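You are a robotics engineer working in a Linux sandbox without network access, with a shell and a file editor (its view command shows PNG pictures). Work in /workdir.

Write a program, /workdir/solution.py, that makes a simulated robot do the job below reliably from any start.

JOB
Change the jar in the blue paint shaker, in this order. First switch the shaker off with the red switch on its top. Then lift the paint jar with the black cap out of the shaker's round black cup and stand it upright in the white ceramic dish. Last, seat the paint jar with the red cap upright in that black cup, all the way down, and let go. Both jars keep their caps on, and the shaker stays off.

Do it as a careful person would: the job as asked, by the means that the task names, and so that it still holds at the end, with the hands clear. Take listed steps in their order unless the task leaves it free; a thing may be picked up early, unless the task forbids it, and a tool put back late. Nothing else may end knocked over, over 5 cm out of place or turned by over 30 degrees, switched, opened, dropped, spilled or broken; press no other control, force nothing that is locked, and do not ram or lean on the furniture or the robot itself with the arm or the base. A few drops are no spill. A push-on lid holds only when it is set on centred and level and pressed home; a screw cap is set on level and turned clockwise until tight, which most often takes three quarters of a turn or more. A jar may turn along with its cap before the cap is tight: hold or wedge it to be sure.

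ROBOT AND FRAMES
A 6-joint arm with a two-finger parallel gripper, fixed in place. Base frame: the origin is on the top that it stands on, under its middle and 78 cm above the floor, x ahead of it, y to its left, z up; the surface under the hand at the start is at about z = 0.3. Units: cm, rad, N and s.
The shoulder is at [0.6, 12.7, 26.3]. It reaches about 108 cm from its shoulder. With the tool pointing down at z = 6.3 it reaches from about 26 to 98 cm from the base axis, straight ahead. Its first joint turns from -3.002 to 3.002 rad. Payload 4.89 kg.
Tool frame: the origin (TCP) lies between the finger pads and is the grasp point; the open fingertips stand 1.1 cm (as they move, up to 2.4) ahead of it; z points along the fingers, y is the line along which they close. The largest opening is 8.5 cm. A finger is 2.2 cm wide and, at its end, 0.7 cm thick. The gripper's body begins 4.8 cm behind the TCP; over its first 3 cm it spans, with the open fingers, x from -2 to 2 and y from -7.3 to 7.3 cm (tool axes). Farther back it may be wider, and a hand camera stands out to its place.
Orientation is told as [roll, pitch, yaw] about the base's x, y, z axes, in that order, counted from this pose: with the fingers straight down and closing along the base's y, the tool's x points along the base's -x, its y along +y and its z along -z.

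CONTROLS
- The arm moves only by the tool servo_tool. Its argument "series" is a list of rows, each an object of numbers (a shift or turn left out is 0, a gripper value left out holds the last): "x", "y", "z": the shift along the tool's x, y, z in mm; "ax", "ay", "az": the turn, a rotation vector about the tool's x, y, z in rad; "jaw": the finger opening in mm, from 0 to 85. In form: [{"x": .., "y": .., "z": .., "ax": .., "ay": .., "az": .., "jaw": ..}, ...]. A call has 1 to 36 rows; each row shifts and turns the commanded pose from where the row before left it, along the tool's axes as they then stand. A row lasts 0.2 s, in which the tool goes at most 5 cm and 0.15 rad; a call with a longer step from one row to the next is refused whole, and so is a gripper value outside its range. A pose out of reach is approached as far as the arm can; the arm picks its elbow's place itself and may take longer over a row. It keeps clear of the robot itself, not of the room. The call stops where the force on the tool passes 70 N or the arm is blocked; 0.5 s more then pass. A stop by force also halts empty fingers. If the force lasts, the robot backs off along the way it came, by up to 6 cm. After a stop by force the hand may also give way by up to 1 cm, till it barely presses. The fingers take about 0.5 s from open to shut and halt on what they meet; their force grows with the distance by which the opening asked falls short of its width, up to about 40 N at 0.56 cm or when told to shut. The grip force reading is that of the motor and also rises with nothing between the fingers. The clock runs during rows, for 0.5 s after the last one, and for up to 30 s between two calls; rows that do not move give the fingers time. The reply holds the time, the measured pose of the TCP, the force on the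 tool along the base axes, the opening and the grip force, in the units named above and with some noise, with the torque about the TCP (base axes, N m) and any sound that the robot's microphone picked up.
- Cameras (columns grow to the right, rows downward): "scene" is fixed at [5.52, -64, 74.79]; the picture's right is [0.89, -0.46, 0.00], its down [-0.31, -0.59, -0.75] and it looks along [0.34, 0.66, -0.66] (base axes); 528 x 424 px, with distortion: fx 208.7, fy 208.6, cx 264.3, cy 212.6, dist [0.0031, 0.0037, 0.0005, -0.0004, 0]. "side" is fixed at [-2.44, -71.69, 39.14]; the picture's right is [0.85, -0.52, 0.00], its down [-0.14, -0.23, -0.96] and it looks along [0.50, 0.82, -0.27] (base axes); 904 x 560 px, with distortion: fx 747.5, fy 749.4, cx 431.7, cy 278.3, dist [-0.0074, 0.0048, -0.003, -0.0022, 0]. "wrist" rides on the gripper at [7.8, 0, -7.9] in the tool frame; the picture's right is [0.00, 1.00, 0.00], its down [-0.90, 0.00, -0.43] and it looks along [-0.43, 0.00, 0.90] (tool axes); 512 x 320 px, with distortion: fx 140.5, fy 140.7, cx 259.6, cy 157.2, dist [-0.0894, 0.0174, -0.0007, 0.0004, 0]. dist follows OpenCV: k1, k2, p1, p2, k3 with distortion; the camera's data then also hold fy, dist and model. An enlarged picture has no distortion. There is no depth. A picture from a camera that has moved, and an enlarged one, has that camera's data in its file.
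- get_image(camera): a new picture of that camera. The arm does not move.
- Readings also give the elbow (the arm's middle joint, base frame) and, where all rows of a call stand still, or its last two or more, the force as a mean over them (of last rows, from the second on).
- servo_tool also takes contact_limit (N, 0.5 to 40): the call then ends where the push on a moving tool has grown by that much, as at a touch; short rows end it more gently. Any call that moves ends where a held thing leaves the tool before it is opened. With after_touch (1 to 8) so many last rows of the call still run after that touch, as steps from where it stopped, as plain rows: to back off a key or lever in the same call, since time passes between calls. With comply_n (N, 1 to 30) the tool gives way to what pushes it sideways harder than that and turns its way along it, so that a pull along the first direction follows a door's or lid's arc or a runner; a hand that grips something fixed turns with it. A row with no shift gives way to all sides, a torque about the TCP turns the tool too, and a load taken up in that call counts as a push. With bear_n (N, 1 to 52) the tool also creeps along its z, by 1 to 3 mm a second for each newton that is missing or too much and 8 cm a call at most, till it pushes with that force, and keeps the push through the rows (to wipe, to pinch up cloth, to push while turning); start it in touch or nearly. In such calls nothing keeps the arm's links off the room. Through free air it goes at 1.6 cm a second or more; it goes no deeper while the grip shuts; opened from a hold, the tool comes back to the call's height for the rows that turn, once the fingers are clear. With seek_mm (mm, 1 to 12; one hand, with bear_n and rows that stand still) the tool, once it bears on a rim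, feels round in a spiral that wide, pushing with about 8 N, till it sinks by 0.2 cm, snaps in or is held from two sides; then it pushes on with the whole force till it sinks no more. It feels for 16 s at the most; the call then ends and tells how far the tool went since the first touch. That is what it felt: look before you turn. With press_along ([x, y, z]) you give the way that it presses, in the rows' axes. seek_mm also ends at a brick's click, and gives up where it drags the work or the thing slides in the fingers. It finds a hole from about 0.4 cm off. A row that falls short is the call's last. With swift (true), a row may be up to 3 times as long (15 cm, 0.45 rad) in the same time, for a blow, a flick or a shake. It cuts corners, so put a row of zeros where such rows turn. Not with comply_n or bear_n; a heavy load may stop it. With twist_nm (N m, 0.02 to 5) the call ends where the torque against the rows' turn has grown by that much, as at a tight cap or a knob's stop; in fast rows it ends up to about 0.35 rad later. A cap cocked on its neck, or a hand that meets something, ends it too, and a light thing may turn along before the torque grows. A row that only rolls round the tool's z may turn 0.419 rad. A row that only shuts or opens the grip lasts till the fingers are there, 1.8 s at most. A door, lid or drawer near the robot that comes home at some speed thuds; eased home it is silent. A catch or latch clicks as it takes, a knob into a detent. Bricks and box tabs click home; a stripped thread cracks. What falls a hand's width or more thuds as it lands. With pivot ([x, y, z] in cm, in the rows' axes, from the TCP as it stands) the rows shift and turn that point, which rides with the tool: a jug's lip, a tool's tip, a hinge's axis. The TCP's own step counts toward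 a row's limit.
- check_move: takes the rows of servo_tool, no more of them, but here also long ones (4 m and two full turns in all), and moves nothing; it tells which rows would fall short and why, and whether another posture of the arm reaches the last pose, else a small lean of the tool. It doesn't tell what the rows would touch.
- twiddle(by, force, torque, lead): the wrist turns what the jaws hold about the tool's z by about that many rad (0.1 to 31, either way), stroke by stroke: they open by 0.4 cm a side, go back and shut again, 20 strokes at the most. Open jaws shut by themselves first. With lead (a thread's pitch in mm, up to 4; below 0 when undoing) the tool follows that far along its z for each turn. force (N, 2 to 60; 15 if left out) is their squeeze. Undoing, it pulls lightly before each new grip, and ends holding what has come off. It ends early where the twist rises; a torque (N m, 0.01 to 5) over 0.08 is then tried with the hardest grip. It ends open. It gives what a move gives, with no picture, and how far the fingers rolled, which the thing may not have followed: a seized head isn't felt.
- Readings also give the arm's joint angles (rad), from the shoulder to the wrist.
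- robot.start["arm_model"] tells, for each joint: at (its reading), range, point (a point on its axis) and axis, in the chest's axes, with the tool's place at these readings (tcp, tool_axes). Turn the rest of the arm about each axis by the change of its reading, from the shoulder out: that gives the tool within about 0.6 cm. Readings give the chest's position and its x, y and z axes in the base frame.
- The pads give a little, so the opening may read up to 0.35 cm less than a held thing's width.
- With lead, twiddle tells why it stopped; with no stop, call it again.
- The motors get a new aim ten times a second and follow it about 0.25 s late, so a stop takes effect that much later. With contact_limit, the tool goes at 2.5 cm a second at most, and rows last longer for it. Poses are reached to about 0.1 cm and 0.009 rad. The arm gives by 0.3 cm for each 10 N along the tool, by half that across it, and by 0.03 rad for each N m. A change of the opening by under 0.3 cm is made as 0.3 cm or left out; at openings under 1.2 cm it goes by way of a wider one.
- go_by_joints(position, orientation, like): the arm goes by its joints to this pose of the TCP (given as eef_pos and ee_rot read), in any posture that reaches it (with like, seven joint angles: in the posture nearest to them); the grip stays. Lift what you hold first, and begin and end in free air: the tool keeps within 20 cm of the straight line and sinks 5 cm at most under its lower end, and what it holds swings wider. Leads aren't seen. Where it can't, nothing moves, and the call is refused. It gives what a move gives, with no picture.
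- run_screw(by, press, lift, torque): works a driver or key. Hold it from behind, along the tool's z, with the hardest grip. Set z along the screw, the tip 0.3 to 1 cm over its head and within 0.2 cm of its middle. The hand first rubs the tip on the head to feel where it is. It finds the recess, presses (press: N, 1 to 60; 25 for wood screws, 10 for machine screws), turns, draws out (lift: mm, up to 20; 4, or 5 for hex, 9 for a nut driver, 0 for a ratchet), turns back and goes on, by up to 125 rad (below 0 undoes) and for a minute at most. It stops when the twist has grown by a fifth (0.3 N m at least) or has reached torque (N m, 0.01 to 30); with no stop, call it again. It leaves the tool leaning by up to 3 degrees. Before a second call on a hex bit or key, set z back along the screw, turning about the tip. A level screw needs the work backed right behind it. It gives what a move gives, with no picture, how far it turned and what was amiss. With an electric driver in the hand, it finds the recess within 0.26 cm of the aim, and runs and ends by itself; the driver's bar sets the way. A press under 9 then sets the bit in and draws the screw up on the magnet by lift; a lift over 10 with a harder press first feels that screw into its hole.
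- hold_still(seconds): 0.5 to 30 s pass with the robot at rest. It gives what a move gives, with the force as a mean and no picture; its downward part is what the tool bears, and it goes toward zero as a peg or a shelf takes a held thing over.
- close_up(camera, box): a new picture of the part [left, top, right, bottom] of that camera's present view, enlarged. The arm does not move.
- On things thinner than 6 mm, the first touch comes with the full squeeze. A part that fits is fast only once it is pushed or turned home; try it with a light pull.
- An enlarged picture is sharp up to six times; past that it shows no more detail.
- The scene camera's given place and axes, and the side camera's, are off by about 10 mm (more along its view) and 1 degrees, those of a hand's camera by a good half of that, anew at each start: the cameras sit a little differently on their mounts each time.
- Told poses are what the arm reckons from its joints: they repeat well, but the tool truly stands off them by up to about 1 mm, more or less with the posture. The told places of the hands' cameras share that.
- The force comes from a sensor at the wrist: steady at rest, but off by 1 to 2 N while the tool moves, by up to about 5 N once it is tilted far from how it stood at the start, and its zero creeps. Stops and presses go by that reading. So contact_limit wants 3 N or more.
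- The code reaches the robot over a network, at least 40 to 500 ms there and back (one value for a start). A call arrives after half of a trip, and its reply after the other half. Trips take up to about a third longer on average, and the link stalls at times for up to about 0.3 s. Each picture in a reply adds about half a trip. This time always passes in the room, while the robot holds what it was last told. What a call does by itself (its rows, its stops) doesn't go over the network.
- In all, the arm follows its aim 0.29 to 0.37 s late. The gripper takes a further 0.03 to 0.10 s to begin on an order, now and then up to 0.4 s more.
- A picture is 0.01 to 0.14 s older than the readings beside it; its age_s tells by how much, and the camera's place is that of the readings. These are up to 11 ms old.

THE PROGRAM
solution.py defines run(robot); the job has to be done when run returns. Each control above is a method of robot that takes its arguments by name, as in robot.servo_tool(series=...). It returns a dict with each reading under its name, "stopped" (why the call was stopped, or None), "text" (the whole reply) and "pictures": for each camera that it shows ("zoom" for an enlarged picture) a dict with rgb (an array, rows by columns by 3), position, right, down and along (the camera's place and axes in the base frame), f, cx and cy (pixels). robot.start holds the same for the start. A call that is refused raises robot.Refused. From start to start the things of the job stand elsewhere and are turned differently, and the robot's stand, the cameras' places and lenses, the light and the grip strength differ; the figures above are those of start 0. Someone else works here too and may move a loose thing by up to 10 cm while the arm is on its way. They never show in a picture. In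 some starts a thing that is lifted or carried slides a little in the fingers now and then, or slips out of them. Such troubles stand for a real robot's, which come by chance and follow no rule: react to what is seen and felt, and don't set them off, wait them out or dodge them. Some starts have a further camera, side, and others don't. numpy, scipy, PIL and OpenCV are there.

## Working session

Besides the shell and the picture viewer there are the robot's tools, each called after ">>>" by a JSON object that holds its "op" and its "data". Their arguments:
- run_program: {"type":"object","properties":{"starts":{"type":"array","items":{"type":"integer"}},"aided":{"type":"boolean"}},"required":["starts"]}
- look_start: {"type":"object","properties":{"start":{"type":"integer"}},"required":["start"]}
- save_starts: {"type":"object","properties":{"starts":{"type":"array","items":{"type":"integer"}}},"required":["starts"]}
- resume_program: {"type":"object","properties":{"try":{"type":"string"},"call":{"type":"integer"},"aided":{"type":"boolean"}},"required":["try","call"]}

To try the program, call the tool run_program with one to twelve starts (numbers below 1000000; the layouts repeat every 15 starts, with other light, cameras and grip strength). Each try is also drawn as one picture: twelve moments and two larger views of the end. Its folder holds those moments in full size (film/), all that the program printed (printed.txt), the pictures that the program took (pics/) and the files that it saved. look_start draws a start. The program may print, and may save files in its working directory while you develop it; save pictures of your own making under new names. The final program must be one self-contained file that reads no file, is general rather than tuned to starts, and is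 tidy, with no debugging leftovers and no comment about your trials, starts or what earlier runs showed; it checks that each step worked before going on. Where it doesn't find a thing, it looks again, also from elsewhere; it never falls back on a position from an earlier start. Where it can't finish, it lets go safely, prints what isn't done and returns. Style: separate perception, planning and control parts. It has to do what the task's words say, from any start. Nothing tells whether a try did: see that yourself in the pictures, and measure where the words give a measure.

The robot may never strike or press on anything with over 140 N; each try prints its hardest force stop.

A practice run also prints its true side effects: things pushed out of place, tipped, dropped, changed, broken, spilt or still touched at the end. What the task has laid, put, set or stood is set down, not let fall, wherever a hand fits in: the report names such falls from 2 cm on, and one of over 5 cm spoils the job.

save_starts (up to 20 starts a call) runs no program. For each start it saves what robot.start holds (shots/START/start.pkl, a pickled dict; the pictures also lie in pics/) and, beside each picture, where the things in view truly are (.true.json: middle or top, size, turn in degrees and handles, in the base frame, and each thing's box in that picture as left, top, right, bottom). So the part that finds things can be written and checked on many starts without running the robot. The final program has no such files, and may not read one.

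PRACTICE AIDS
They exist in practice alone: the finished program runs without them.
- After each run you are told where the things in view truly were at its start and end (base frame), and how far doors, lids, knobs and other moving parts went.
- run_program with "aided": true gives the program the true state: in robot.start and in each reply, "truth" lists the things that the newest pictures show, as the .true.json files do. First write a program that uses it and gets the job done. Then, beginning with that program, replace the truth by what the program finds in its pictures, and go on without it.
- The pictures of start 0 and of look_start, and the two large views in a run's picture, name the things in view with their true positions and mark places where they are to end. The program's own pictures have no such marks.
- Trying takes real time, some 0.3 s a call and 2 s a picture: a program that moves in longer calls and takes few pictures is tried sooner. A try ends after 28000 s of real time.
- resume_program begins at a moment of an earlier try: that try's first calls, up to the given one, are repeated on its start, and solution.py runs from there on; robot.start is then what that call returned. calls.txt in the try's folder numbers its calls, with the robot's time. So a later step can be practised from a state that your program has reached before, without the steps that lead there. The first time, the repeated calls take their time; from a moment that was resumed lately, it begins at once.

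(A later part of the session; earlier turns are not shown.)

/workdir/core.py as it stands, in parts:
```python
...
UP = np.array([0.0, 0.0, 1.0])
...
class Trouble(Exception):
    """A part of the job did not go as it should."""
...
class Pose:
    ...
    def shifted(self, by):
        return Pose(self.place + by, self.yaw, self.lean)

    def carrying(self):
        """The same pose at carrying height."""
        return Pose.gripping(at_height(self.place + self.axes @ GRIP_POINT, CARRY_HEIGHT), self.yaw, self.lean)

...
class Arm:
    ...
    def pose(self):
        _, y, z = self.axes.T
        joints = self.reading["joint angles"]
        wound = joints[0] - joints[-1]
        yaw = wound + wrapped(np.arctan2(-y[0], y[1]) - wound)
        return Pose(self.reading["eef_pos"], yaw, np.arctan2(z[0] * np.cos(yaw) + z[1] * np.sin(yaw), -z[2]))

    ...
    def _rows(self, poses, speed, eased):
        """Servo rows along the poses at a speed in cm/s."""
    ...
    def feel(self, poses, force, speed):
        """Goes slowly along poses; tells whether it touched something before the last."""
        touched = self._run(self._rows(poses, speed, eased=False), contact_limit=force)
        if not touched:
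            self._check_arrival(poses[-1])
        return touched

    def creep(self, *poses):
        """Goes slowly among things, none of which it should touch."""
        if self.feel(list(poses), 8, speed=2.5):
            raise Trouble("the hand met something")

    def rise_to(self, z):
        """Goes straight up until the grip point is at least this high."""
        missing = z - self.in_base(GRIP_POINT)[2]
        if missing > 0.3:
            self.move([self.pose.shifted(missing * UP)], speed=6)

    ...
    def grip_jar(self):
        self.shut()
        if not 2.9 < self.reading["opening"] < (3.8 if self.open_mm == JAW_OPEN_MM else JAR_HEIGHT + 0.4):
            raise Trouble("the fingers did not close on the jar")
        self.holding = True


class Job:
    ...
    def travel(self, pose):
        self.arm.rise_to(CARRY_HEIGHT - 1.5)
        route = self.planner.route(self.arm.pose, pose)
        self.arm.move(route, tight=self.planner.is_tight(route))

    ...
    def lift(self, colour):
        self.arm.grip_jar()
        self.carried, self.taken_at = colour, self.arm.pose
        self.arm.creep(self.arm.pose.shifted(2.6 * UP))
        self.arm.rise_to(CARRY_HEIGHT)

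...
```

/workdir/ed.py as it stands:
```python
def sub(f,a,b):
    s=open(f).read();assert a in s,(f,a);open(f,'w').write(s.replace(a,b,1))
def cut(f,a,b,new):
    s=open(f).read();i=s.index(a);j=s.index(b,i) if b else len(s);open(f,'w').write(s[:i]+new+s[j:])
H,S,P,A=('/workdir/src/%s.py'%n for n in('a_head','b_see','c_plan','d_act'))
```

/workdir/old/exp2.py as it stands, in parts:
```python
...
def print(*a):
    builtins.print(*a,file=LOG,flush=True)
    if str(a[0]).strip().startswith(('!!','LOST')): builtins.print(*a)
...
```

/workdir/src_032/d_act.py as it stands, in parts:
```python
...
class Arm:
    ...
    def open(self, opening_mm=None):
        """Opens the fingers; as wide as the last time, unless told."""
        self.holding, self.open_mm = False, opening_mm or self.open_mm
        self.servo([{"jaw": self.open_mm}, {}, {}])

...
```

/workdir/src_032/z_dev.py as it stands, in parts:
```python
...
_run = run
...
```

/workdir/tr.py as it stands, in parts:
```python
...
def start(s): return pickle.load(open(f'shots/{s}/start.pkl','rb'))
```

```bash
cd /workdir && for n in 134 142 136; do echo == $n; python - <<E
rows=[l.split() for l in open('runs/034_start$n/calls.txt')]
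print(' '.join(r[0]+':'+r[1]+{'servo_tool':'s','close_up':'c','get_image':'G','hold_still':'h'}[r[3]] for r in rows[55:]))
E
done; ls runs/034_start134 runs/034_start134/pics | tr '\n' ' '; cat t62.py | head -30; sed -n 1,60p src/z_dev.py
```

```text
== 134
56:106.5s 57:108.3s 58:108.7c 59:111.6s 60:112.1c 61:114.3s 62:116.6s 63:118.1s 64:125.9s 65:126.4G 66:127.2c 67:128.0c 68:133.4s 69:133.9c 70:134.7c 71:140.5s 72:142.4s 73:144.7s 74:147.2s 75:148.7s 76:149.2G 77:149.9c 78:150.7c 79:155.7s 80:156.2c 81:158.2s 82:161.8s 83:162.3c 84:165.2s 85:165.7c 86:168.0s 87:169.2s 88:172.4s 89:177.8s 90:178.3G 91:179.1c 92:180.0c 93:180.9c 94:184.4s 95:184.9c 96:187.1c 97:191.8s 98:193.7s 99:196.0s 100:196.5c 101:197.3c 102:198.1c 103:201.6h 104:202.1c 105:203.9h 106:204.4c 107:206.3h 108:206.8c 109:208.6s
== 142
56:74.4s 57:74.5G 58:74.6c 59:76.4s 60:76.5G 61:76.6c 62:76.8c 63:81.5s 64:81.6c 65:81.7c 66:87.0s 67:88.6s 68:90.6s 69:92.8s 70:94.0s 71:94.1G 72:94.2c 73:94.4c 74:100.8s 75:100.9c 76:102.3s 77:105.7s 78:105.8c 79:108.0s 80:108.1c 81:109.7s 82:110.7s 83:113.5s 84:118.8s 85:118.8G 86:119.0c 87:119.3c 88:119.5c 89:122.4s 90:122.5c 91:124.1c 92:125.2s 93:125.3c 94:126.8c 95:130.6s 96:132.2s 97:134.2s 98:134.2c 99:134.4c 100:134.6c 101:137.6h 102:137.6c 103:138.8h 104:138.9c 105:140.2h 106:140.4c 107:141.6s
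== 136
56:103.8G 57:104.1c 58:104.4c 59:109.4s 60:109.6c 61:109.9c 62:115.2s 63:116.9s 64:119.0s 65:121.2s 66:122.4s 67:122.6G 68:122.9c 69:123.2c 70:127.1s 71:127.3c 72:129.0s 73:132.5s 74:132.9c 75:135.6s 76:135.8c 77:137.8s 78:139.9s 79:142.1s 80:144.8h 81:146.7s 82:149.6s 83:149.8G 84:153.3s 85:153.5G 86:156.9s 87:157.1G 88:163.5s 89:163.7c 90:167.0s 91:167.2c 92:170.8s 93:171.0c 94:180.4s 95:180.6c 96:182.2s 97:185.7s 98:185.9c 99:188.3s 100:188.5c 101:190.5s 102:192.7s 103:195.2s 104:201.4s 105:201.6G 106:201.9c 107:202.3c 108:202.7c 109:205.7s 110:205.9c 111:207.4c 112:208.6s 113:208.8c 114:210.3c 115:214.1s 116:215.8s 117:218.0s 118:218.1c 119:218.5c 120:218.8c 121:221.8h 122:222.0c 123:223.3h 124:223.5c 125:224.9h 126:225.1c 127:226.4s
runs/034_start134: calls.txt film film.png pics printed.txt solution.py  runs/034_start134/pics: 000_scene.json 000_scene.png 000_side.json 000_side.png 000_wrist.json 000_wrist.png 001_wrist.json 001_wrist.png 002_zoom.json 002_zoom.png 003_scene.json 003_scene.png 004_zoom.json 004_zoom.png 005_zoom.json 005_zoom.png 006_zoom.json 006_zoom.png 007_zoom.json 007_zoom.png 008_side.json 008_side.png 009_zoom.json 009_zoom.png 016_zoom.json 016_zoom.png 020_zoom.json 020_zoom.png 024_zoom.json 024_zoom.png 028_zoom.json 028_zoom.png 033_zoom.json 033_zoom.png 037_zoom.json 037_zoom.png 041_zoom.json 041_zoom.png 045_zoom.json 045_zoom.png 046_wrist.json 046_wrist.png 048_zoom.json 048_zoom.png 049_wrist.json 049_wrist.png 050_zoom.json 050_zoom.png 053_wrist.json 053_wrist.png 054_zoom.json 054_zoom.png 063_zoom.json 063_zoom.png 066_zoom.json 066_zoom.png 068_zoom.json 068_zoom.png 071_zoom.json 071_zoom.png 074_zoom.json 074_zoom.png 077_zoom.json 077_zoom.png 084_wrist.json 084_wrist.png 085_zoom.json 085_zoom.png 086_zoom.json 086_zoom.png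 089_zoom.json 089_zoom.png 090_zoom.json 090_zoom.png 098_wrist.json 098_wrist.png 099_zoom.json 099_zoom.png 100_zoom.json 100_zoom.png 102_zoom.json 102_zoom.png 106_zoom.json 106_zoom.png 108_zoom.json 108_zoom.png 115_wrist.json 115_wrist.png 116_zoom.json 116_zoom.png 117_zoom.json 117_zoom.png 118_zoom.json 118_zoom.png 120_zoom.json 120_zoom.png 121_zoom.json 121_zoom.png 126_zoom.json 126_zoom.png 127_zoom.json 127_zoom.png 128_zoom.json 128_zoom.png 130_zoom.json 130_zoom.png 133_zoom.json 133_zoom.png 135_zoom.json 135_zoom.png from dv import *
import json
def pic(run,n):
    j=json.load(open(f'runs/{run}/pics/{n}_zoom.json'));j={k:np.array(v) if isinstance(v,list) else v for k,v in j.items()}
    j['rgb']=cv2.imread(f'runs/{run}/pics/{n}_zoom.png')[:,:,::-1];return j
def held_curves(v,top,axis):
    R=Rotation.align_vectors([axis],[UP])[0].as_matrix();A=v.facing(top)
    return [top+ring(CAP_RADIUS)@R.T]+[top+(ring(r,-1.2,1.2,20)-d*UP)@A.T@R.T for r,d in JAR_BANDS]
if __name__=='__main__':
    r='021_start105'
    P=[pic(r,n) for n in('014','018','021','025')]
    v=View(P[1]);spot=v.place+v.axes@np.r_[(v.size/2-v.middle)/v.focal,1]*1
    ray=spot-v.place;spot=v.place+ray*(0.2-v.place[2])/ray[2]
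    m=fit_mount(P,spot);print(m.round(4).tolist())
    ims=[]
    v=View(pic(r,'098'),m)
    guess=np.array([76.37,22.86,13.94])+tool_axes(2.415,.253)@GRIP_POINT+.8*UP
    top,ax=fit_held_jar(v,guess,np.array([-.66,-.75,0]));print(guess,top,ax,'true',[76.1,23.1,12.25+1.69])
    ims.append(draw(v,held_curves(v,top,ax),'fail',.6,2))
    v=View(pic(r,'099'),m);c=fit_cup(v,np.array([75.7,23.4,7.7]));print(c,'true 75.9,23.5')
    ims.append(draw(v,[c+ring(2.33),c+ring(1.95)],'cup',.6,2))
    S,V=shots('022_start105');v=V[41];top,ax=fit_held_jar(v,np.array([76.02,23.31,13.67]),np.array([-.66,-.75,0]));print(top,ax,[t for t in S[41]['truth'] if 'red' in t['name']])
    ims.append(draw(v,held_curves(v,top,ax),'022',.6,2))
    v=V[42];c=fit_cup(v,np.array([75.7,23.4,7.7]));print(c)
    ims.append(draw(v,[c+ring(2.33),c+ring(1.95)],'cup',.6,2))
    mosaic(ims,2)


# ---- development only: logging
import pickle as _pk, traceback as _tb, functools as _ft
_LOG = open('log.txt', 'w'); _SHOTS = []
def _fmt(x):
    if isinstance(x, Frame): return 'F(%.2f %.2f %.1f°)' % (*x.origin[:2], np.degrees(x.yaw))
    if isinstance(x, Pose): return 'P(%.2f %.2f %.2f y%.2f l%.2f)' % tuple(x.row())
    if isinstance(x, View): return 'V%d' % getattr(x, 'n', -1)
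    if isinstance(x, np.ndarray): return np.array2string(x, precision=2, suppress_small=True, separator=' ').replace('\n', '') if x.size < 19 else 'arr'
    if isinstance(x, (tuple, list)): return '(' + ', '.join(map(_fmt, x[-4:])) + ')'
    if isinstance(x, (float, np.floating)): return '%.3g' % x
    if isinstance(x, (str, int, bool, np.bool_)) or x is None: return str(x)
    return '.'
def _log(*a): print(*a, file=_LOG, flush=True)
def _trace(f, name):
    @_ft.wraps(f)
    def g(*a, **k):
        r = f(*a, **k); _log('   ', name, *map(_fmt, a), '->', _fmt(r)); return r
    return g
def _enter(f, name):
    @_ft.wraps(f)
    def g(*a, **k):
        _log('#', name, *map(_fmt, a[1:])); return f(*a, **k)
    return g
for _n in [n for n in list(globals()) if n.startswith('fit_')] + ['blobs', 'circles']: globals()[_n] = _trace(globals()[_n], _n)
for _n, _f in list(vars(Job).items()):
    if callable(_f) and not _n.startswith('_') and not isinstance(_f, staticmethod) and _n not in ('over_switch',): setattr(Job, _n, _enter(_f, _n))
_vi = View.__init__
def _vinit(self, picture, *a):
    _vi(self, picture, *a); self.n = picture.get('n', -1)
View.__init__ = _vinit
class _Proxy:
    def __init__(s, r): s.r = r; s.start = r.start; s.Refused = r.Refused; s.n = 0; s.last = r.start
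    def __getattr__(s, name):
        def call(**k):
            if name == 'servo_tool' and '_meddle' in globals(): _meddle(s, k)
            r = getattr(s.r, name)(**k); s.n += 1
            if name in ('get_image', 'close_up'):
                p = list(r['pictures'].values())[0]; p['n'] = len(_SHOTS)
                _SHOTS.append(dict(tag=str(p['n']), cam=k['camera'], pic=dict(p, rgb=cv2.imencode('.png', p['rgb'])[1]), truth=r.get('truth'), read={a: b for a, b in s.last.items() if a not in ('pictures', 'arm_model', 'truth')}))
            else:
                s.last = r
                _log('  [%d]' % s.n, name[:5], len(k.get('series', '')), k.get('contact_limit', ''), 't', r['time'], r['eef_pos'], 'F', r['wrist_force'], 'op', r['opening'], r['grasp_force'], (r['stopped'] or '')[:90], r.get('heard', ''), r['text'][:600] if 'seek_mm' in k else '')
            return r
        return call
_run = run
def run(robot):
    try: _run(_Proxy(robot))
    finally: _pk.dump(_SHOTS, open('shots.pkl', 'wb'))
_ti = Trouble.__init__
def _tinit(s, m): _ti(s, m); _log('!! TROUBLE', m)
Trouble.__init__ = _tinit
_fm = fit_mount
def fit_mount(*a):
    m = _fm(*a)
    if m is not None: _log('MOUNT', m.round(5).tolist())
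    return m
```

```bash
cd /workdir && cat > solution.py <<'E'
def run(robot):
    print({k: robot.start[k] for k in ("time", "eef_pos", "wrist_force", "ft_torque", "opening", "grasp_force")}, robot.start.get("stopped"))
    r = robot.hold_still(seconds=0.5)
    print({k: r[k] for k in ("time", "eef_pos", "wrist_force", "ft_torque", "opening", "grasp_force")})
E
python - <<'E'
import cv2, numpy as np
ims=[cv2.imread(f'/workdir/runs/034_start134/pics/{n}_zoom.png') for n in ('106','108','118')]
ims=[cv2.resize(i,(480,300)) for i in ims]
cv2.imwrite('/workdir/v/a.png',np.hstack(ims))
E
```

```text
(no output)
```

>>> {"op": "resume_program", "data": {"try": "034_start134", "call": 86}}

```text
start 134: the program ran to its end; ended at 170 s after 1 calls; force stops 0; side effects: paint red/cap is still touched; picture: runs/035_start134/film.png
truly, at the start (base frame, cm): paint shaker switch middle [40.3, -65.0, 5.1], turned to 14.0 degrees (shut -14.0, open 14.0); black paint jar middle [43.0, -70.3, 7.8], turned -89.0 degrees; thinner dish middle [39.5, 5.1, 1.2], turned -3.0 degrees; red paint jar middle [31.0, -27.0, 2.5], turned 180.0 degrees; shaker well top [43.0, -70.3, 5.6], turned -87.0 degrees; styrene strip middle [4.9, -70.6, 23.2], turned 179.0 degrees; top left parts cabinet drawer middle [3.1, -71.7, 24.8], slid to 0.0 (shut 0.0, open 12.5); styrene strip middle [1.3, -70.6, 23.2], turned -178.0 degrees; styrene strip middle [4.9, -70.6, 15.9], turned 179.0 degrees; second left parts cabinet drawer middle [3.1, -71.7, 17.5], slid to 0.0 (shut 0.0, open 12.5); stirring stick middle [19.2, -57.5, 6.8], turned -176.0 degrees; stirring stick middle [18.0, -57.7, 6.6], turned 180.0 degrees; stirring stick middle [16.8, -57.5, 6.8], turned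 176.0 degrees; styrene strip middle [1.3, -70.6, 15.9], turned -178.0 degrees; styrene rod middle [-4.8, -70.7, 23.5], turned 179.0 degrees; bench lamp plug middle [32.0, -79.3, 15.0], turned 180.0 degrees
truly, at the end (base frame, cm): paint shaker switch middle [40.3, -65.0, 5.1], turned to -14.0 degrees (shut -14.0, open 14.0); black paint jar middle [39.5, 4.8, 2.6], turned 154.0 degrees; thinner dish middle [39.5, 5.1, 1.2], turned -3.0 degrees; red paint jar middle [31.0, -27.0, 2.5], turned 180.0 degrees; shaker well top [43.3, -70.1, 5.6], turned -16.0 degrees; red paint jar cap middle [31.0, -27.0, 4.5], turned 180.0 degrees; wax tin middle [17.0, -20.5, 0.8], turned -180.0 degrees; rear left wheel middle [47.5, -25.8, 2.5], turned to -0.0 degrees (shut 0.0, open 360.0); rinsing jar middle [18.0, -44.0, 4.3], turned -180.0 degrees; pin drill middle [41.2, -45.7, 0.7], turned 180.0 degrees; mixing cup middle [8.0, -32.0, 2.1], turned -180.0 degrees; boom turntable middle [30.5, -54.0, 3.0], turned 180.0 degrees; wooden stand middle [30.5, -54.0, 1.4], turned -180.0 degrees; boom middle [41.1, -54.0, 4.9], turned to 0.0 degrees (shut 0.0, open 45.0); mixing cup middle [1.0, -34.5, 2.1], turned -180.0 degrees; boom extension middle [45.5, -54.0, 5.0], slid to 0.0 (shut 0.0, open 15.0)
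truly, parts that move: paint shaker switch turns from -14 (shut) to 14 (open) degrees: 14 at the start, -14 to 14 on the way, -14 at the end; top left parts cabinet drawer slides from 0 (shut) to 125 (open) mm: 0 at the start, 0 to 0 on the way, 0 at the end; second left parts cabinet drawer slides from 0 (shut) to 125 (open) mm: 0 at the start, 0 to 0 on the way, 0 at the end; rear left wheel turns from 0 (shut) to 360 (open) degrees: -0 at the start, -0 to -0 on the way, -0 at the end; boom extension slides from 0 (shut) to 150 (open) mm: 0 at the start, 0 to 0 on the way, 0 at the end; front left wheel turns from 0 (shut) to 360 (open) degrees: -0 at the start, -0 to -0 on the way, -0 at the end; boom turns from 0 (shut) to 45 (open) degrees: 0 at the start, 0 to 0 on the way, 0 at the end; shaker cup turns from 0 (shut) to 360 (open) degrees: 148325 at the start, 148325 to 170804 on the way, 170804 at the end
{'time': 168.0, 'eef_pos': [30.5, -27.06, 5.68], 'wrist_force': [-2.0, 1.7, 10.1], 'ft_torque': [-0.05, -0.07, -0.01], 'opening': 3.25, 'grasp_force': 32.1} None
{'time': 169.5, 'eef_pos': [30.49, -27.08, 5.68], 'wrist_force': [-0.2, -2.8, 3.8], 'ft_torque': [-0.3, -0.38, -0.08], 'opening': 3.25, 'grasp_force': 32.2}
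```

>>> {"op": "resume_program", "data": {"try": "034_start134", "call": 87}}

```text
start 134: the program ran to its end; ended at 171 s after 1 calls; force stops 0; side effects: paint red/cap is still touched; picture: runs/036_start134/film.png
truly, at the start (base frame, cm): paint shaker switch middle [40.3, -65.0, 5.1], turned to 14.0 degrees (shut -14.0, open 14.0); black paint jar middle [43.0, -70.3, 7.8], turned -89.0 degrees; thinner dish middle [39.5, 5.1, 1.2], turned -3.0 degrees; red paint jar middle [31.0, -27.0, 2.5], turned 180.0 degrees; shaker well top [43.0, -70.3, 5.6], turned -87.0 degrees; styrene strip middle [4.9, -70.6, 23.2], turned 179.0 degrees; top left parts cabinet drawer middle [3.1, -71.7, 24.8], slid to 0.0 (shut 0.0, open 12.5); styrene strip middle [1.3, -70.6, 23.2], turned -178.0 degrees; styrene strip middle [4.9, -70.6, 15.9], turned 179.0 degrees; second left parts cabinet drawer middle [3.1, -71.7, 17.5], slid to 0.0 (shut 0.0, open 12.5); stirring stick middle [19.2, -57.5, 6.8], turned -176.0 degrees; stirring stick middle [18.0, -57.7, 6.6], turned 180.0 degrees; stirring stick middle [16.8, -57.5, 6.8], turned 176.0 degrees; styrene strip middle [1.3, -70.6, 15.9], turned -178.0 degrees; styrene rod middle [-4.8, -70.7, 23.5], turned 179.0 degrees; bench lamp plug middle [32.0, -79.3, 15.0], turned 180.0 degrees
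truly, at the end (base frame, cm): paint shaker switch middle [40.3, -65.0, 5.1], turned to -14.0 degrees (shut -14.0, open 14.0); black paint jar middle [39.5, 4.8, 2.6], turned 154.0 degrees; thinner dish middle [39.5, 5.1, 1.2], turned -3.0 degrees; red paint jar middle [31.0, -27.0, 2.5], turned -180.0 degrees; shaker well top [43.3, -70.1, 5.6], turned -16.0 degrees; red paint jar cap middle [31.0, -27.0, 4.5], turned 180.0 degrees; wax tin middle [17.0, -20.5, 0.8], turned -180.0 degrees; rear left wheel middle [47.5, -25.8, 2.5], turned to -0.0 degrees (shut 0.0, open 360.0); rinsing jar middle [18.0, -44.0, 4.3], turned -180.0 degrees; pin drill middle [41.2, -45.7, 0.7], turned 180.0 degrees; mixing cup middle [8.0, -32.0, 2.1], turned -180.0 degrees; boom turntable middle [30.5, -54.0, 3.0], turned 180.0 degrees; wooden stand middle [30.5, -54.0, 1.4], turned -180.0 degrees; boom middle [41.1, -54.0, 4.9], turned to 0.0 degrees (shut 0.0, open 45.0); mixing cup middle [1.0, -34.5, 2.1], turned -180.0 degrees; boom extension middle [45.5, -54.0, 5.0], slid to 0.0 (shut 0.0, open 15.0)
truly, parts that move: paint shaker switch turns from -14 (shut) to 14 (open) degrees: 14 at the start, -14 to 14 on the way, -14 at the end; top left parts cabinet drawer slides from 0 (shut) to 125 (open) mm: 0 at the start, 0 to 0 on the way, 0 at the end; second left parts cabinet drawer slides from 0 (shut) to 125 (open) mm: 0 at the start, 0 to 0 on the way, 0 at the end; rear left wheel turns from 0 (shut) to 360 (open) degrees: -0 at the start, -0 to -0 on the way, -0 at the end; boom turns from 0 (shut) to 45 (open) degrees: 0 at the start, 0 to 0 on the way, 0 at the end; boom extension slides from 0 (shut) to 150 (open) mm: 0 at the start, 0 to 0 on the way, 0 at the end
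{'time': 169.2, 'eef_pos': [30.5, -27.1, 5.69], 'wrist_force': [-0.6, 0.1, 0.0], 'ft_torque': [-0.05, -0.08, -0.02], 'opening': 3.25, 'grasp_force': 32.0} stopped in row 1: the force on the tool changed by as much as was asked; the commanded pose now lies on the row's line, as far along as the tool got
{'time': 170.8, 'eef_pos': [30.49, -27.1, 5.69], 'wrist_force': [-1.0, 0.7, 0.3], 'ft_torque': [-0.09, -0.1, -0.02], 'opening': 3.25, 'grasp_force': 31.7}
```

View /workdir/v/a.png

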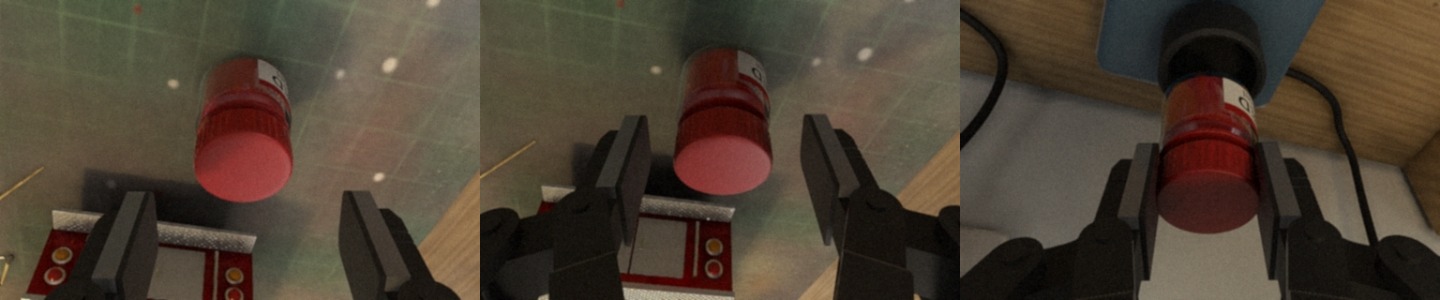

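```bash
cd /workdir && ./mk.sh >/dev/null && cmp solution.py src_032/solution_032.py && echo restored; python - <<'E'
import glob,re,numpy as np
out=[]
for f in glob.glob('runs/*/log.txt'):
    L=open(f).read().split('\n')
    for i,l in enumerate(L):
        if l.startswith('# lift'):
            for m in L[i+1:i+2]:
                g=re.search(r'F \[(.*?)\] op ([\d.]+)',m)
                if g:
                    F=np.array(eval('['+g.group(1)+']'));out.append((round(np.linalg.norm(F),1),l.split()[-1],f.split('/')[1],F.tolist()))
out.sort(reverse=True);print(len(out),np.percentile([o[0] for o in out],[50,90,99]));print(*out[:8],sep='\n')
E
grep -n "def lift" -A6 src/d_act.py; grep -n "def stand_up" -A18 src/d_act.py; cat src/z_drop.py | head -50
```

```text
restored
136 [1.4   3.2   6.795]
(np.float64(13.5), 'red', '017_start45', [-2.7, 0.7, 13.2])
(np.float64(8.3), 'red', '026_start105', [-0.2, -3.6, 7.5])
(np.float64(4.0), 'red', '016_start46', [0.4, 0.6, 3.9])
(np.float64(3.9), 'black', '020_start57', [-0.1, -0.4, 3.9])
(np.float64(3.7), 'black', '017_start48', [-0.7, -0.6, 3.6])
(np.float64(3.7), 'black', '015_start39', [-1.1, 0.2, 3.5])
(np.float64(3.6), 'red', '027_start105', [-1.2, -2.0, 2.7])
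(np.float64(3.4), 'red', '020_start66', [-0.1, -0.9, 3.3])
212:    def lift(self, colour):
213-        self.arm.grip_jar()
214-        self.carried, self.taken_at = colour, self.arm.pose
215-        self.arm.creep(self.arm.pose.shifted(2.6 * UP))
216-        self.arm.rise_to(CARRY_HEIGHT)
217-
218-    def views_from(self, poses, take):
240:    def stand_up(self, colour, jar):
241-        """Takes a toppled jar to the clear mat, and there turns it upright if the grip allows."""
242-        dish, other = (self.seen[name].origin for name in ("dish", "red jar" if colour == "black" else "black jar"))
243-        grip, opening, to_foot = self.planner.toppled_grip(jar, dish, other)
244-        stand = self.planner.laying_pose(grip.lean, jar.tilt, to_foot, dish, other)
245-        self.travel(grip.carrying())
246-        self.arm.open(opening)
247-        self.arm.creep(grip)
248-        self.lift(colour)
249-        try:
250-            self.travel(stand.carrying())
251-            if not self.arm.feel([stand.shifted(-UP)], 4, speed=1.2):
252-                raise Trouble("there is nothing under the jar")
253-        except Trouble:
254-            self.put_back()
255-            raise
256-        self.let_go()
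257-
258-    def set_right(self, colour):


# ---- development only: lets each jar fall once on its way, to practise the recovery
_pu, _count, _rng = Job.pick_up, {}, []
def _pick(self, colour):
    _pu(self, colour)
    if not _rng: _rng.append(np.random.default_rng(int(abs(self.start['pictures']['scene']['position'][0]) * 1000)))
    rng = _rng[0]
    _count[colour] = _count.get(colour, 0) + 1
    if _count[colour] > 1: return
    name = 'dish' if colour == 'black' else 'shaker'
    route = self.planner.route(self.arm.pose, self.pose_over(name, self.seen[name]))
    k = int(len(route) * rng.uniform(0, 0.9 if colour == 'black' else 0.75)) + 1
    lean = rng.uniform(-0.5, 0.6)
    route = [Pose(p.place + 0.5 * UP, p.yaw, p.lean + (lean - p.lean) * (i + 1) / k) for i, p in enumerate(route[:k])]
    rows = self.arm._rows(route, 12, eased=True)
    rows[max(len(rows) - 4, 0)]['jaw'] = 40
    self.arm.holding = False
    self.arm._run(rows)
    self.arm.holding = True
    _log('DROPPED', colour, 'lean', lean, self.planner.shaker.from_base(self.arm.pose.place).round(1))
    self.arm.servo([{'jaw': 0}, {}, {}])
Job.pick_up = _pick
_fl = Job.find_loose
def _find(self, colour):
    try:
        jar = _fl(self, colour)
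        if jar is None: _log('FOUND none')
        else: _log('FOUND', colour, jar.middle.round(2), 'tilt %.0f yaw %.0f' % (np.degrees(jar.tilt), np.degrees(jar.yaw)))
        return jar
    finally:
        for cam in ('wrist', 'scene'):
            self.arm.robot.get_image(camera=cam)
            T = {t['name']: t for t in _SHOTS[-1]['truth'] or []}
            if colour + ' paint jar' in T and colour + ' paint jar cap' in T:
                j, c = T[colour + ' paint jar'], T[colour + ' paint jar cap']
                d = np.array(j['centre']) - c['centre']
                _log('TRUTH', colour, j['centre'], 'tilt', j.get('tilt'), 'yaw %.0f' % np.degrees(np.arctan2(d[1], d[0])), 'local', self.planner.shaker.from_base(np.array(j['centre'])).round(1)); break
Job.find_loose = _find
shared_blobs = _trace(shared_blobs, 'shared_blobs')
Planner.toppled_grip = _trace(Planner.toppled_grip, 'toppled_grip')
```

```bash
cd /workdir && python - <<'E'
from ed import *
sub(A,'''        self.arm.grip_jar()
        self.carried, self.taken_at = colour, self.arm.pose
        self.arm.creep(self.arm.pose.shifted(2.6 * UP))
''','''        """Grips a jar and raises it. Shutting fingers press it down, so the first stretch allows for more force."""
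        self.arm.grip_jar()
        self.carried, self.taken_at = colour, self.arm.pose
        if self.arm.feel([self.taken_at.shifted(2.6 * UP)], 20, speed=2.5):
            raise Trouble(f"the {colour} jar does not come free")
''')
sub(A,'''        self.lift(colour)
        try:
            self.travel(stand.carrying())
''','''        try:
            self.lift(colour)
            self.travel(stand.carrying())
''')
E
./mk.sh src/z_dev.py src/z_drop.py; diff core.py src_032/solution_032.py; awk 'length>120' core.py | wc -l
```

```text
1350 core.py
1104d1103
<         """Grips a jar and raises it. Shutting fingers press it down, so the first stretch allows for more force."""
1107,1108c1106
<         if self.arm.feel([self.taken_at.shifted(2.6 * UP)], 20, speed=2.5):
<             raise Trouble(f"the {colour} jar does not come free")
---
>         self.arm.creep(self.arm.pose.shifted(2.6 * UP))
1140a1139
>         self.lift(colour)
1142d1140
<             self.lift(colour)
0
```

>>> {"op": "run_program", "data": {"starts": [134,142,111], "aided": true}}

```text
start 134: the program ran to its end; ended at 523 s after 225 calls; force stops 0; side effects: none; picture: runs/037_start134/film.png
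truly, at the start (base frame, cm): paint shaker switch middle [40.3, -65.0, 5.1], turned to 14.0 degrees (shut -14.0, open 14.0); black paint jar middle [43.0, -70.3, 7.8], turned -89.0 degrees; thinner dish middle [39.5, 5.1, 1.2], turned -3.0 degrees; red paint jar middle [31.0, -27.0, 2.5], turned 180.0 degrees; shaker well top [43.0, -70.3, 5.6], turned -87.0 degrees; styrene strip middle [4.9, -70.6, 23.2], turned 179.0 degrees; top left parts cabinet drawer middle [3.1, -71.7, 24.8], slid to 0.0 (shut 0.0, open 12.5); styrene strip middle [1.3, -70.6, 23.2], turned -178.0 degrees; styrene strip middle [4.9, -70.6, 15.9], turned 179.0 degrees; second left parts cabinet drawer middle [3.1, -71.7, 17.5], slid to 0.0 (shut 0.0, open 12.5); stirring stick middle [19.2, -57.5, 6.8], turned -176.0 degrees; stirring stick middle [18.0, -57.7, 6.6], turned 180.0 degrees; stirring stick middle [16.8, -57.5, 6.8], turned 176.0 degrees; styrene strip middle [1.3, -70.6, 15.9], turned -178.0 degrees; styrene rod middle [-4.8, -70.7, 23.5], turned 179.0 degrees; bench lamp plug middle [32.0, -79.3, 15.0], turned 180.0 degrees
truly, at the end (base frame, cm): paint shaker switch middle [40.3, -65.0, 5.1], turned to -14.0 degrees (shut -14.0, open 14.0); black paint jar middle [39.5, 4.9, 2.6], turned -76.0 degrees; thinner dish middle [39.5, 5.1, 1.2], turned -2.0 degrees; red paint jar middle [42.7, -69.8, 7.8], turned 96.0 degrees; shaker well top [42.7, -69.9, 5.6], turned 164.0 degrees; red paint jar cap middle [42.7, -69.8, 9.8], turned 96.0 degrees; shaker cup middle [42.7, -69.9, 6.1], turned to 221743.5 degrees (shut 0.0, open 360.0); paint shaker middle [43.0, -68.4, 2.4], turned -180.0 degrees; bench lamp plug middle [32.0, -79.3, 15.0], turned 180.0 degrees; paint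 shaker plug middle [56.0, -79.3, 15.0], turned 180.0 degrees; model ladder middle [40.5, -59.8, 0.5], turned -179.0 degrees; paint shaker cord middle [54.3, -76.4, 3.7]; boom middle [41.1, -54.0, 4.9], turned to 0.1 degrees (shut 0.0, open 45.0); bench lamp cord middle [30.0, -76.7, 3.6]; boom extension middle [45.5, -54.0, 5.0], slid to 0.0 (shut 0.0, open 15.0); model ladder middle [40.0, -57.6, 0.5], turned -178.0 degrees
truly, parts that move: paint shaker switch turns from -14 (shut) to 14 (open) degrees: 14 at the start, -14 to 14 on the way, -14 at the end; top left parts cabinet drawer slides from 0 (shut) to 125 (open) mm: 0 at the start, 0 to 0 on the way, 0 at the end; second left parts cabinet drawer slides from 0 (shut) to 125 (open) mm: 0 at the start, 0 to 0 on the way, 0 at the end; rear left wheel turns from 0 (shut) to 360 (open) degrees: -0 at the start, -0 to -0 on the way, -0 at the end; boom extension slides from 0 (shut) to 150 (open) mm: 0 at the start, 0 to 0 on the way, 0 at the end; front left wheel turns from 0 (shut) to 360 (open) degrees: -0 at the start, -0 to -0 on the way, -0 at the end; boom turns from 0 (shut) to 45 (open) degrees: 0 at the start, 0 to 0.1 on the way, 0.1 at the end; shaker cup turns from 0 (shut) to 360 (open) degrees: 199589 at the start, 199589 to 221744 on the way, 221744 at the end
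Trying to stand the black jar in the dish: the jar slipped out of the fingers.
Trying to seat the red jar in the cup: the red jar does not come free.
Done.

start 142: the program ran to its end; ended at 371 s after 207 calls; force stops 0; side effects: none; picture: runs/037_start142/film.png
truly, at the start (base frame, cm): paint shaker switch middle [70.5, 21.5, 5.1], turned to 14.0 degrees (shut -14.0, open 14.0); black paint jar middle [72.2, 27.2, 7.8], turned 67.0 degrees; thinner dish middle [20.2, -27.8, 1.2], turned 127.0 degrees; red paint jar middle [50.2, -12.0, 2.5], turned -45.0 degrees; shaker well top [72.2, 27.2, 5.6], turned 69.0 degrees; red paint jar cap middle [50.2, -12.0, 4.5], turned -45.0 degrees; wax tin middle [55.5, -26.5, 0.8], turned -45.0 degrees; mixing cup middle [70.0, -24.7, 2.1], turned -45.0 degrees; rinsing jar middle [71.4, -9.2, 4.3], turned -45.0 degrees; mixing cup middle [76.7, -27.9, 2.1], turned -45.0 degrees; fine paint brush middle [72.4, -35.3, 0.3], turned -44.0 degrees; wide paint brush middle [70.2, -37.6, 0.4], turned -41.0 degrees; cement brush middle [67.6, -40.0, 0.3], turned -47.0 degrees; rear left wheel middle [37.7, -1.2, 2.5], turned to -0.0 degrees (shut 0.0, open 360.0); stirring stick middle [80.1, 1.2, 6.8], turned -41.0 degrees; stirring stick middle [81.8, -0.4, 6.8], turned -49.0 degrees
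truly, at the end (base frame, cm): paint shaker switch middle [70.5, 21.4, 5.1], turned to -14.0 degrees (shut -14.0, open 14.0); black paint jar middle [20.3, -27.8, 2.6], turned 117.0 degrees; thinner dish middle [20.2, -27.8, 1.2], turned 127.0 degrees; red paint jar middle [71.8, 27.0, 7.8], turned 46.0 degrees; shaker well top [71.8, 27.0, 5.6], turned 153.0 degrees; red paint jar cap middle [71.8, 27.0, 9.8], turned 46.0 degrees; shaker cup middle [71.8, 27.0, 6.1], turned to 86958.0 degrees (shut 0.0, open 360.0); paint shaker middle [71.0, 25.8, 2.4], turned -45.0 degrees; bench lamp plug middle [86.5, 25.7, 15.0], turned -45.0 degrees; paint shaker plug middle [69.5, 42.7, 15.0], turned -45.0 degrees; model ladder middle [66.7, 17.9, 0.5], turned -44.0 degrees; paint shaker cord middle [68.6, 39.5, 3.7]; boom middle [62.2, 14.3, 4.9], turned to 0.0 degrees (shut 0.0, open 45.0); boom extension middle [59.1, 17.4, 5.0], slid to 0.0 (shut 0.0, open 15.0); bench lamp cord middle [86.1, 22.4, 3.6]; model ladder middle [65.5, 16.0, 0.5], turned -43.0 degrees
truly, parts that move: paint shaker switch turns from -14 (shut) to 14 (open) degrees: 14 at the start, -14 to 14 on the way, -14 at the end; rear left wheel turns from 0 (shut) to 360 (open) degrees: -0 at the start, -0 to -0 on the way, -0 at the end; shaker cup turns from 0 (shut) to 360 (open) degrees: 68225.4 at the start, 68225.4 to 86958 on the way, 86958 at the end; boom turns from 0 (shut) to 45 (open) degrees: 0 at the start, 0 to 0 on the way, 0 at the end; boom extension slides from 0 (shut) to 150 (open) mm: 0 at the start, 0 to 0 on the way, 0 at the end; rear right wheel turns from 0 (shut) to 360 (open) degrees: -0 at the start, -0 to -0 on the way, -0 at the end
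Trying to stand the black jar in the dish: the jar slipped out of the fingers.
Trying to seat the red jar in the cup: the jar slipped out of the fingers.
Done.

start 111: the program ran to its end; ended at 444 s after 224 calls; force stops 0; side effects: none; picture: runs/037_start111/film.png
truly, at the start (base frame, cm): paint shaker switch middle [74.0, 17.9, 5.1], turned to 14.0 degrees (shut -14.0, open 14.0); black paint jar middle [75.8, 23.6, 7.8], turned 50.0 degrees; thinner dish middle [23.0, -28.9, 1.2], turned 52.0 degrees; red paint jar middle [53.7, -15.6, 2.5], turned -45.0 degrees; shaker well top [75.8, 23.6, 5.6], turned 52.0 degrees; boom rest middle [27.2, 13.6, 7.5], turned -44.0 degrees; model fire truck middle [34.6, 6.4, 4.4], turned -44.0 degrees; truck cab middle [21.8, 18.7, 6.1], turned -44.0 degrees; chrome bumper middle [42.8, 28.1, 1.7], turned 48.0 degrees; paper towel middle [41.5, 26.8, 0.3], its own corners [[24.7, 28.4, 0.3], [44.3, 10.3, 0.7], [58.7, 24.8, 0.3], [38.6, 43.5, 0.3]], 100% lying open; boom extension middle [62.6, 13.8, 5.0], slid to 0.0 (shut 0.0, open 15.0); wooden block middle [58.7, 17.7, 2.3], turned -45.0 degrees; paper towel middle [42.2, 28.9, 0.4], its own corners [[25.8, 31.9, 0.4], [43.8, 11.7, 0.4], [58.9, 25.6, 0.4], [39.8, 46.5, 0.3]], 100% lying open; rear left wheel middle [41.2, -4.7, 2.5], turned to -0.0 degrees (shut 0.0, open 360.0); front left wheel middle [20.6, 14.1, 2.5], turned to -0.0 degrees (shut 0.0, open 360.0); magnifier head middle [13.0, 29.7, 47.4], turned to -0.0 degrees (shut -15.0, open 60.0)
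truly, at the end (base frame, cm): paint shaker switch middle [74.0, 17.9, 5.1], turned to -14.0 degrees (shut -14.0, open 14.0); black paint jar middle [23.2, -28.8, 2.6], turned 68.0 degrees; thinner dish middle [23.0, -28.9, 1.2], turned 52.0 degrees; red paint jar middle [75.4, 23.4, 7.8], turned 112.0 degrees; shaker well top [75.4, 23.5, 5.6], turned 152.0 degrees; red paint jar cap middle [75.4, 23.4, 9.8], turned 112.0 degrees; shaker cup middle [75.4, 23.5, 6.1], turned to 92357.3 degrees (shut 0.0, open 360.0); paint shaker middle [74.5, 22.2, 2.4], turned -45.0 degrees; bench lamp plug middle [90.0, 22.1, 15.0], turned -45.0 degrees; paint shaker plug middle [73.1, 39.1, 15.0], turned -45.0 degrees; paint shaker cord middle [72.2, 35.9, 3.7]; model ladder middle [70.2, 14.4, 0.5], turned -44.0 degrees; bench lamp cord middle [89.6, 18.9, 3.6]; boom middle [65.7, 10.7, 4.9], turned to 0.0 degrees (shut 0.0, open 45.0); boom extension middle [62.6, 13.8, 5.0], slid to 0.0 (shut 0.0, open 15.0); model ladder middle [69.0, 12.4, 0.5], turned -43.0 degrees
truly, parts that move: paint shaker switch turns from -14 (shut) to 14 (open) degrees: 14 at the start, -14 to 14 on the way, -14 at the end; boom extension slides from 0 (shut) to 150 (open) mm: 0 at the start, 0 to 0 on the way, 0 at the end; rear left wheel turns from 0 (shut) to 360 (open) degrees: -0 at the start, -0 to -0 on the way, -0 at the end; front left wheel turns from 0 (shut) to 360 (open) degrees: -0 at the start, -0 to -0 on the way, -0 at the end; magnifier head turns from -15 (shut) to 60 (open) degrees: -0 at the start, -0 to -0 on the way, -0 at the end; shaker cup turns from 0 (shut) to 360 (open) degrees: 74381.4 at the start, 74381.4 to 92357.5 on the way, 92357.3 at the end; boom turns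 from 0 (shut) to 45 (open) degrees: 0 at the start, 0 to 0 on the way, 0 at the end
Trying to stand the black jar in the dish: the jar slipped out of the fingers.
Trying to seat the red jar in the cup: the jar slipped out of the fingers.
Done.
```

```bash
cd /workdir && grep -n -B7 -A3 "does not come free" runs/037_start134/log.txt | cut -c1-200; echo; for f in runs/037_*/log.txt; do grep -A2 "^# lift" $f | grep servo | cut -c1-110; done; python - <<'E'
import glob,re,numpy as np
out=[]
for f in glob.glob('runs/*/log.txt'):
    L=open(f).read().split('\n')
    for i,l in enumerate(L):
        if l.startswith('# lift') and i+2<len(L) and 'stopped' in L[i+2]: print(f,l,L[i+1][:100],L[i+2][:100],sep='\n  ')
E
```

```text
299-  [188] servo 12 8 t 462.2 [30.57, -26.98, 9.08] F [-0.7, 1.0, 1.1] op 5.43 0.1   
300-    fit_cap V76 red [ 30.84 -26.94   5.24] 1 1.2 -> [ 30.79 -26.93   5.27]
301-  [190] servo 7 8 t 465.5 [30.46, -26.97, 5.62] F [-0.9, 0.9, 0.5] op 5.43 0.1   
302-    fit_cap V77 red [ 30.79 -26.93   5.27] 1 1.2 -> [ 30.96 -26.94   5.09]
303-# lift red
304-  [192] servo 3  t 468.4 [30.49, -27.05, 5.66] F [-2.3, 1.2, 12.5] op 3.25 32.5   
305-  [193] servo 6 20 t 469.7 [30.48, -27.04, 5.68] F [-0.9, 0.7, 0.2] op 3.25 31.4 stopped in row 1: the force on the tool changed by as much as was asked; the commanded pos  
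306:!! TROUBLE the red jar does not come free
307-# back_off
308-  [194] servo 10  t 472.8 [30.54, -26.96, 14.87] F [-1.2, 0.8, -0.5] op 3.25 31.6   
309-# seat_red_jar

  [47] servo 3  t 66.0 [75.47, 23.27, 10.84] F [-0.5, 0.7, 0.5] op 3.23 35.5   
  [48] servo 6 20 t 67.9 [75.43, 23.26, 13.49] F [-0.6, 0.2, -0.8] op 3.23 35.9   
  [70] servo 3  t 120.8 [65.24, -19.31, 3.12] F [-1.0, -0.3, 1.4] op 3.48 35.3   
  [71] servo 6 20 t 122.8 [65.23, -19.31, 5.72] F [-0.7, -0.3, -0.5] op 3.48 35.3   
  [95] servo 3  t 190.0 [51.99, -25.55, 3.3] F [-0.5, 0.1, -0.3] op 3.23 35.6   
  [96] servo 6 20 t 191.9 [51.98, -25.52, 5.86] F [-0.6, 0.1, -1.1] op 3.23 35.7   
  [124] servo 3  t 258.1 [50.09, -24.25, 5.56] F [-0.6, 0.1, 1.7] op 3.19 35.4   
  [125] servo 6 20 t 260.0 [50.1, -24.22, 8.06] F [0.1, -0.1, -0.5] op 3.19 35.1   
  [149] servo 3  t 299.5 [53.36, -15.35, 5.49] F [-0.7, -0.2, 2.0] op 3.19 35.9   
  [150] servo 6 20 t 301.4 [53.38, -15.36, 8.01] F [-0.1, -0.2, 0.1] op 3.19 35.7   
  [172] servo 3  t 351.1 [60.46, -10.55, 5.5] F [-0.4, -0.1, 1.9] op 3.23 35.7   
  [173] servo 6 20 t 353.0 [60.43, -10.55, 8.01] F [-0.1, 0.2, -0.1] op 3.23 36.0   
  [201] servo 3  t 413.4 [49.99, -24.1, 5.52] F [-0.4, 0.6, 1.8] op 3.19 35.8   
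  [202] servo 6 20 t 415.4 [50.04, -24.11, 8.11] F [0.3, -0.5, -0.2] op 3.19 35.5   
  [78] servo 3  t 142.8 [42.36, -69.46, 10.95] F [0.1, -0.2, 3.5] op 3.25 31.8   
  [79] servo 6 20 t 145.1 [42.37, -69.44, 13.49] F [0.3, -0.1, 0.0] op 3.25 32.2   
  [113] servo 3  t 254.2 [44.53, -59.45, 3.57] F [0.5, -0.2, 3.1] op 4.76 32.1   
  [114] servo 6 20 t 256.5 [44.52, -59.44, 6.08] F [0.8, -0.4, -0.5] op 4.76 31.8   
  [138] servo 3  t 333.1 [28.28, -35.07, 3.58] F [0.9, 0.3, 2.8] op 3.35 32.2   
  [139] servo 6 20 t 335.4 [28.26, -35.01, 6.05] F [0.7, 0.0, -1.2] op 3.35 32.4   
  [167] servo 3  t 414.0 [30.49, -38.35, 5.66] F [0.7, 0.0, 1.3] op 3.25 31.4   
  [168] servo 6 20 t 416.4 [30.47, -38.33, 8.24] F [0.5, 0.3, -0.1] op 3.25 31.4   
  [192] servo 3  t 468.4 [30.49, -27.05, 5.66] F [-2.3, 1.2, 12.5] op 3.25 32.5   
  [193] servo 6 20 t 469.7 [30.48, -27.04, 5.68] F [-0.9, 0.7, 0.2] op 3.25 31.4 stopped in row 1: the force o
  [52] servo 3  t 60.9 [71.71, 26.56, 10.87] F [0.8, 0.3, 0.3] op 3.25 24.4   
  [53] servo 6 20 t 62.8 [71.69, 26.6, 13.45] F [0.6, 0.7, -0.8] op 3.25 24.2   
  [75] servo 3  t 114.4 [51.3, -19.88, 3.34] F [1.4, 1.2, 0.4] op 3.25 24.7   
  [76] servo 6 20 t 116.4 [51.27, -19.89, 5.97] F [1.4, 0.9, -1.1] op 3.25 24.1   
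  [104] servo 3  t 180.1 [46.7, -21.12, 5.65] F [-0.7, -0.7, 3.1] op 3.19 24.8   
  [105] servo 6 20 t 182.1 [46.7, -21.1, 8.13] F [-0.5, -0.7, -0.8] op 3.19 25.0   
  [132] servo 3  t 225.1 [49.89, -11.72, 5.61] F [-0.2, -0.5, 0.5] op 3.25 24.4   
  [133] servo 6 20 t 227.1 [49.95, -11.71, 8.13] F [-0.5, -0.3, -1.2] op 3.25 24.6   
  [155] servo 3  t 278.4 [61.41, 0.3, 3.34] F [0.1, -0.1, 0.0] op 3.25 25.5   
  [156] servo 6 20 t 280.4 [61.39, 0.3, 5.93] F [0.4, -0.1, -1.0] op 3.25 25.3   
  [184] servo 3  t 341.8 [47.28, -21.33, 5.63] F [-0.5, 0.1, 0.4] op 3.25 24.1   
  [185] servo 6 20 t 343.8 [47.27, -21.34, 8.16] F [-0.2, -0.6, -0.9] op 3.25 24.9   
runs/037_start134/log.txt
  # lift red
    [192] servo 3  t 468.4 [30.49, -27.05, 5.66] F [-2.3, 1.2, 12.5] op 3.25 32.5   
    [193] servo 6 20 t 469.7 [30.48, -27.04, 5.68] F [-0.9, 0.7, 0.2] op 3.25 31.4 stopped in row 1: t
runs/017_start45/log.txt
  # lift red
    [149] servo 3  t 275.2 [68.51, -2.62, 3.28] F [0.1, -0.2, 0.5] op 3.24 24.2   
    [150] servo 6 8 t 277.8 [68.51, -2.64, 6.08] F [-0.3, -0.5, 3.1] op 0.0 15.2 stopped in row 6: the
runs/020_start62/log.txt
  # lift red
    [176] servo 3  t 326.1 [27.75, -19.09, 5.63] F [0.6, -1.6, -0.5] op 3.24 20.6   
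    [177] servo 6 8 t 326.9 [27.74, -19.06, 5.63] F [0.5, -0.6, 0.1] op 3.24 20.6 stopped in row 1: th
```

```bash
cd /workdir && python - <<'E'
from ed import *
sub(A,'''        """Grips a jar and raises it. Shutting fingers press it down, so the first stretch allows for more force."""
        self.arm.grip_jar()
        self.carried, self.taken_at = colour, self.arm.pose
        if self.arm.feel([self.taken_at.shifted(2.6 * UP)], 20, speed=2.5):
            raise Trouble(f"the {colour} jar does not come free")
''','''        """Grips a jar and raises it; until it is off its floor, the force is too unsteady to feel by."""
        self.arm.grip_jar()
        self.carried, self.taken_at = colour, self.arm.pose
        self.arm.nudge(0.4 * UP)
        self.arm.creep(self.taken_at.shifted(2.6 * UP))
''')
sub(A,'''    def rise_to(self, z):
''','''    def nudge(self, by):
        """Makes a small, slow shift that a touch does not end."""
        self._run(self._rows([self.pose.shifted(by)], 2.0, eased=False))

    def rise_to(self, z):
''')
E
./mk.sh src/z_dev.py; diff core.py src_032/solution_032.py; awk 'length>120' core.py | wc -l
```

```text
1354 core.py
986,989d985
<     def nudge(self, by):
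<         """Makes a small, slow shift that a touch does not end."""
<         self._run(self._rows([self.pose.shifted(by)], 2.0, eased=False))
< 
1108d1103
<         """Grips a jar and raises it; until it is off its floor, the force is too unsteady to feel by."""
1111,1112c1106
<         self.arm.nudge(0.4 * UP)
<         self.arm.creep(self.taken_at.shifted(2.6 * UP))
---
>         self.arm.creep(self.arm.pose.shifted(2.6 * UP))
1144a1139
>         self.lift(colour)
1146d1140
<             self.lift(colour)
0
```

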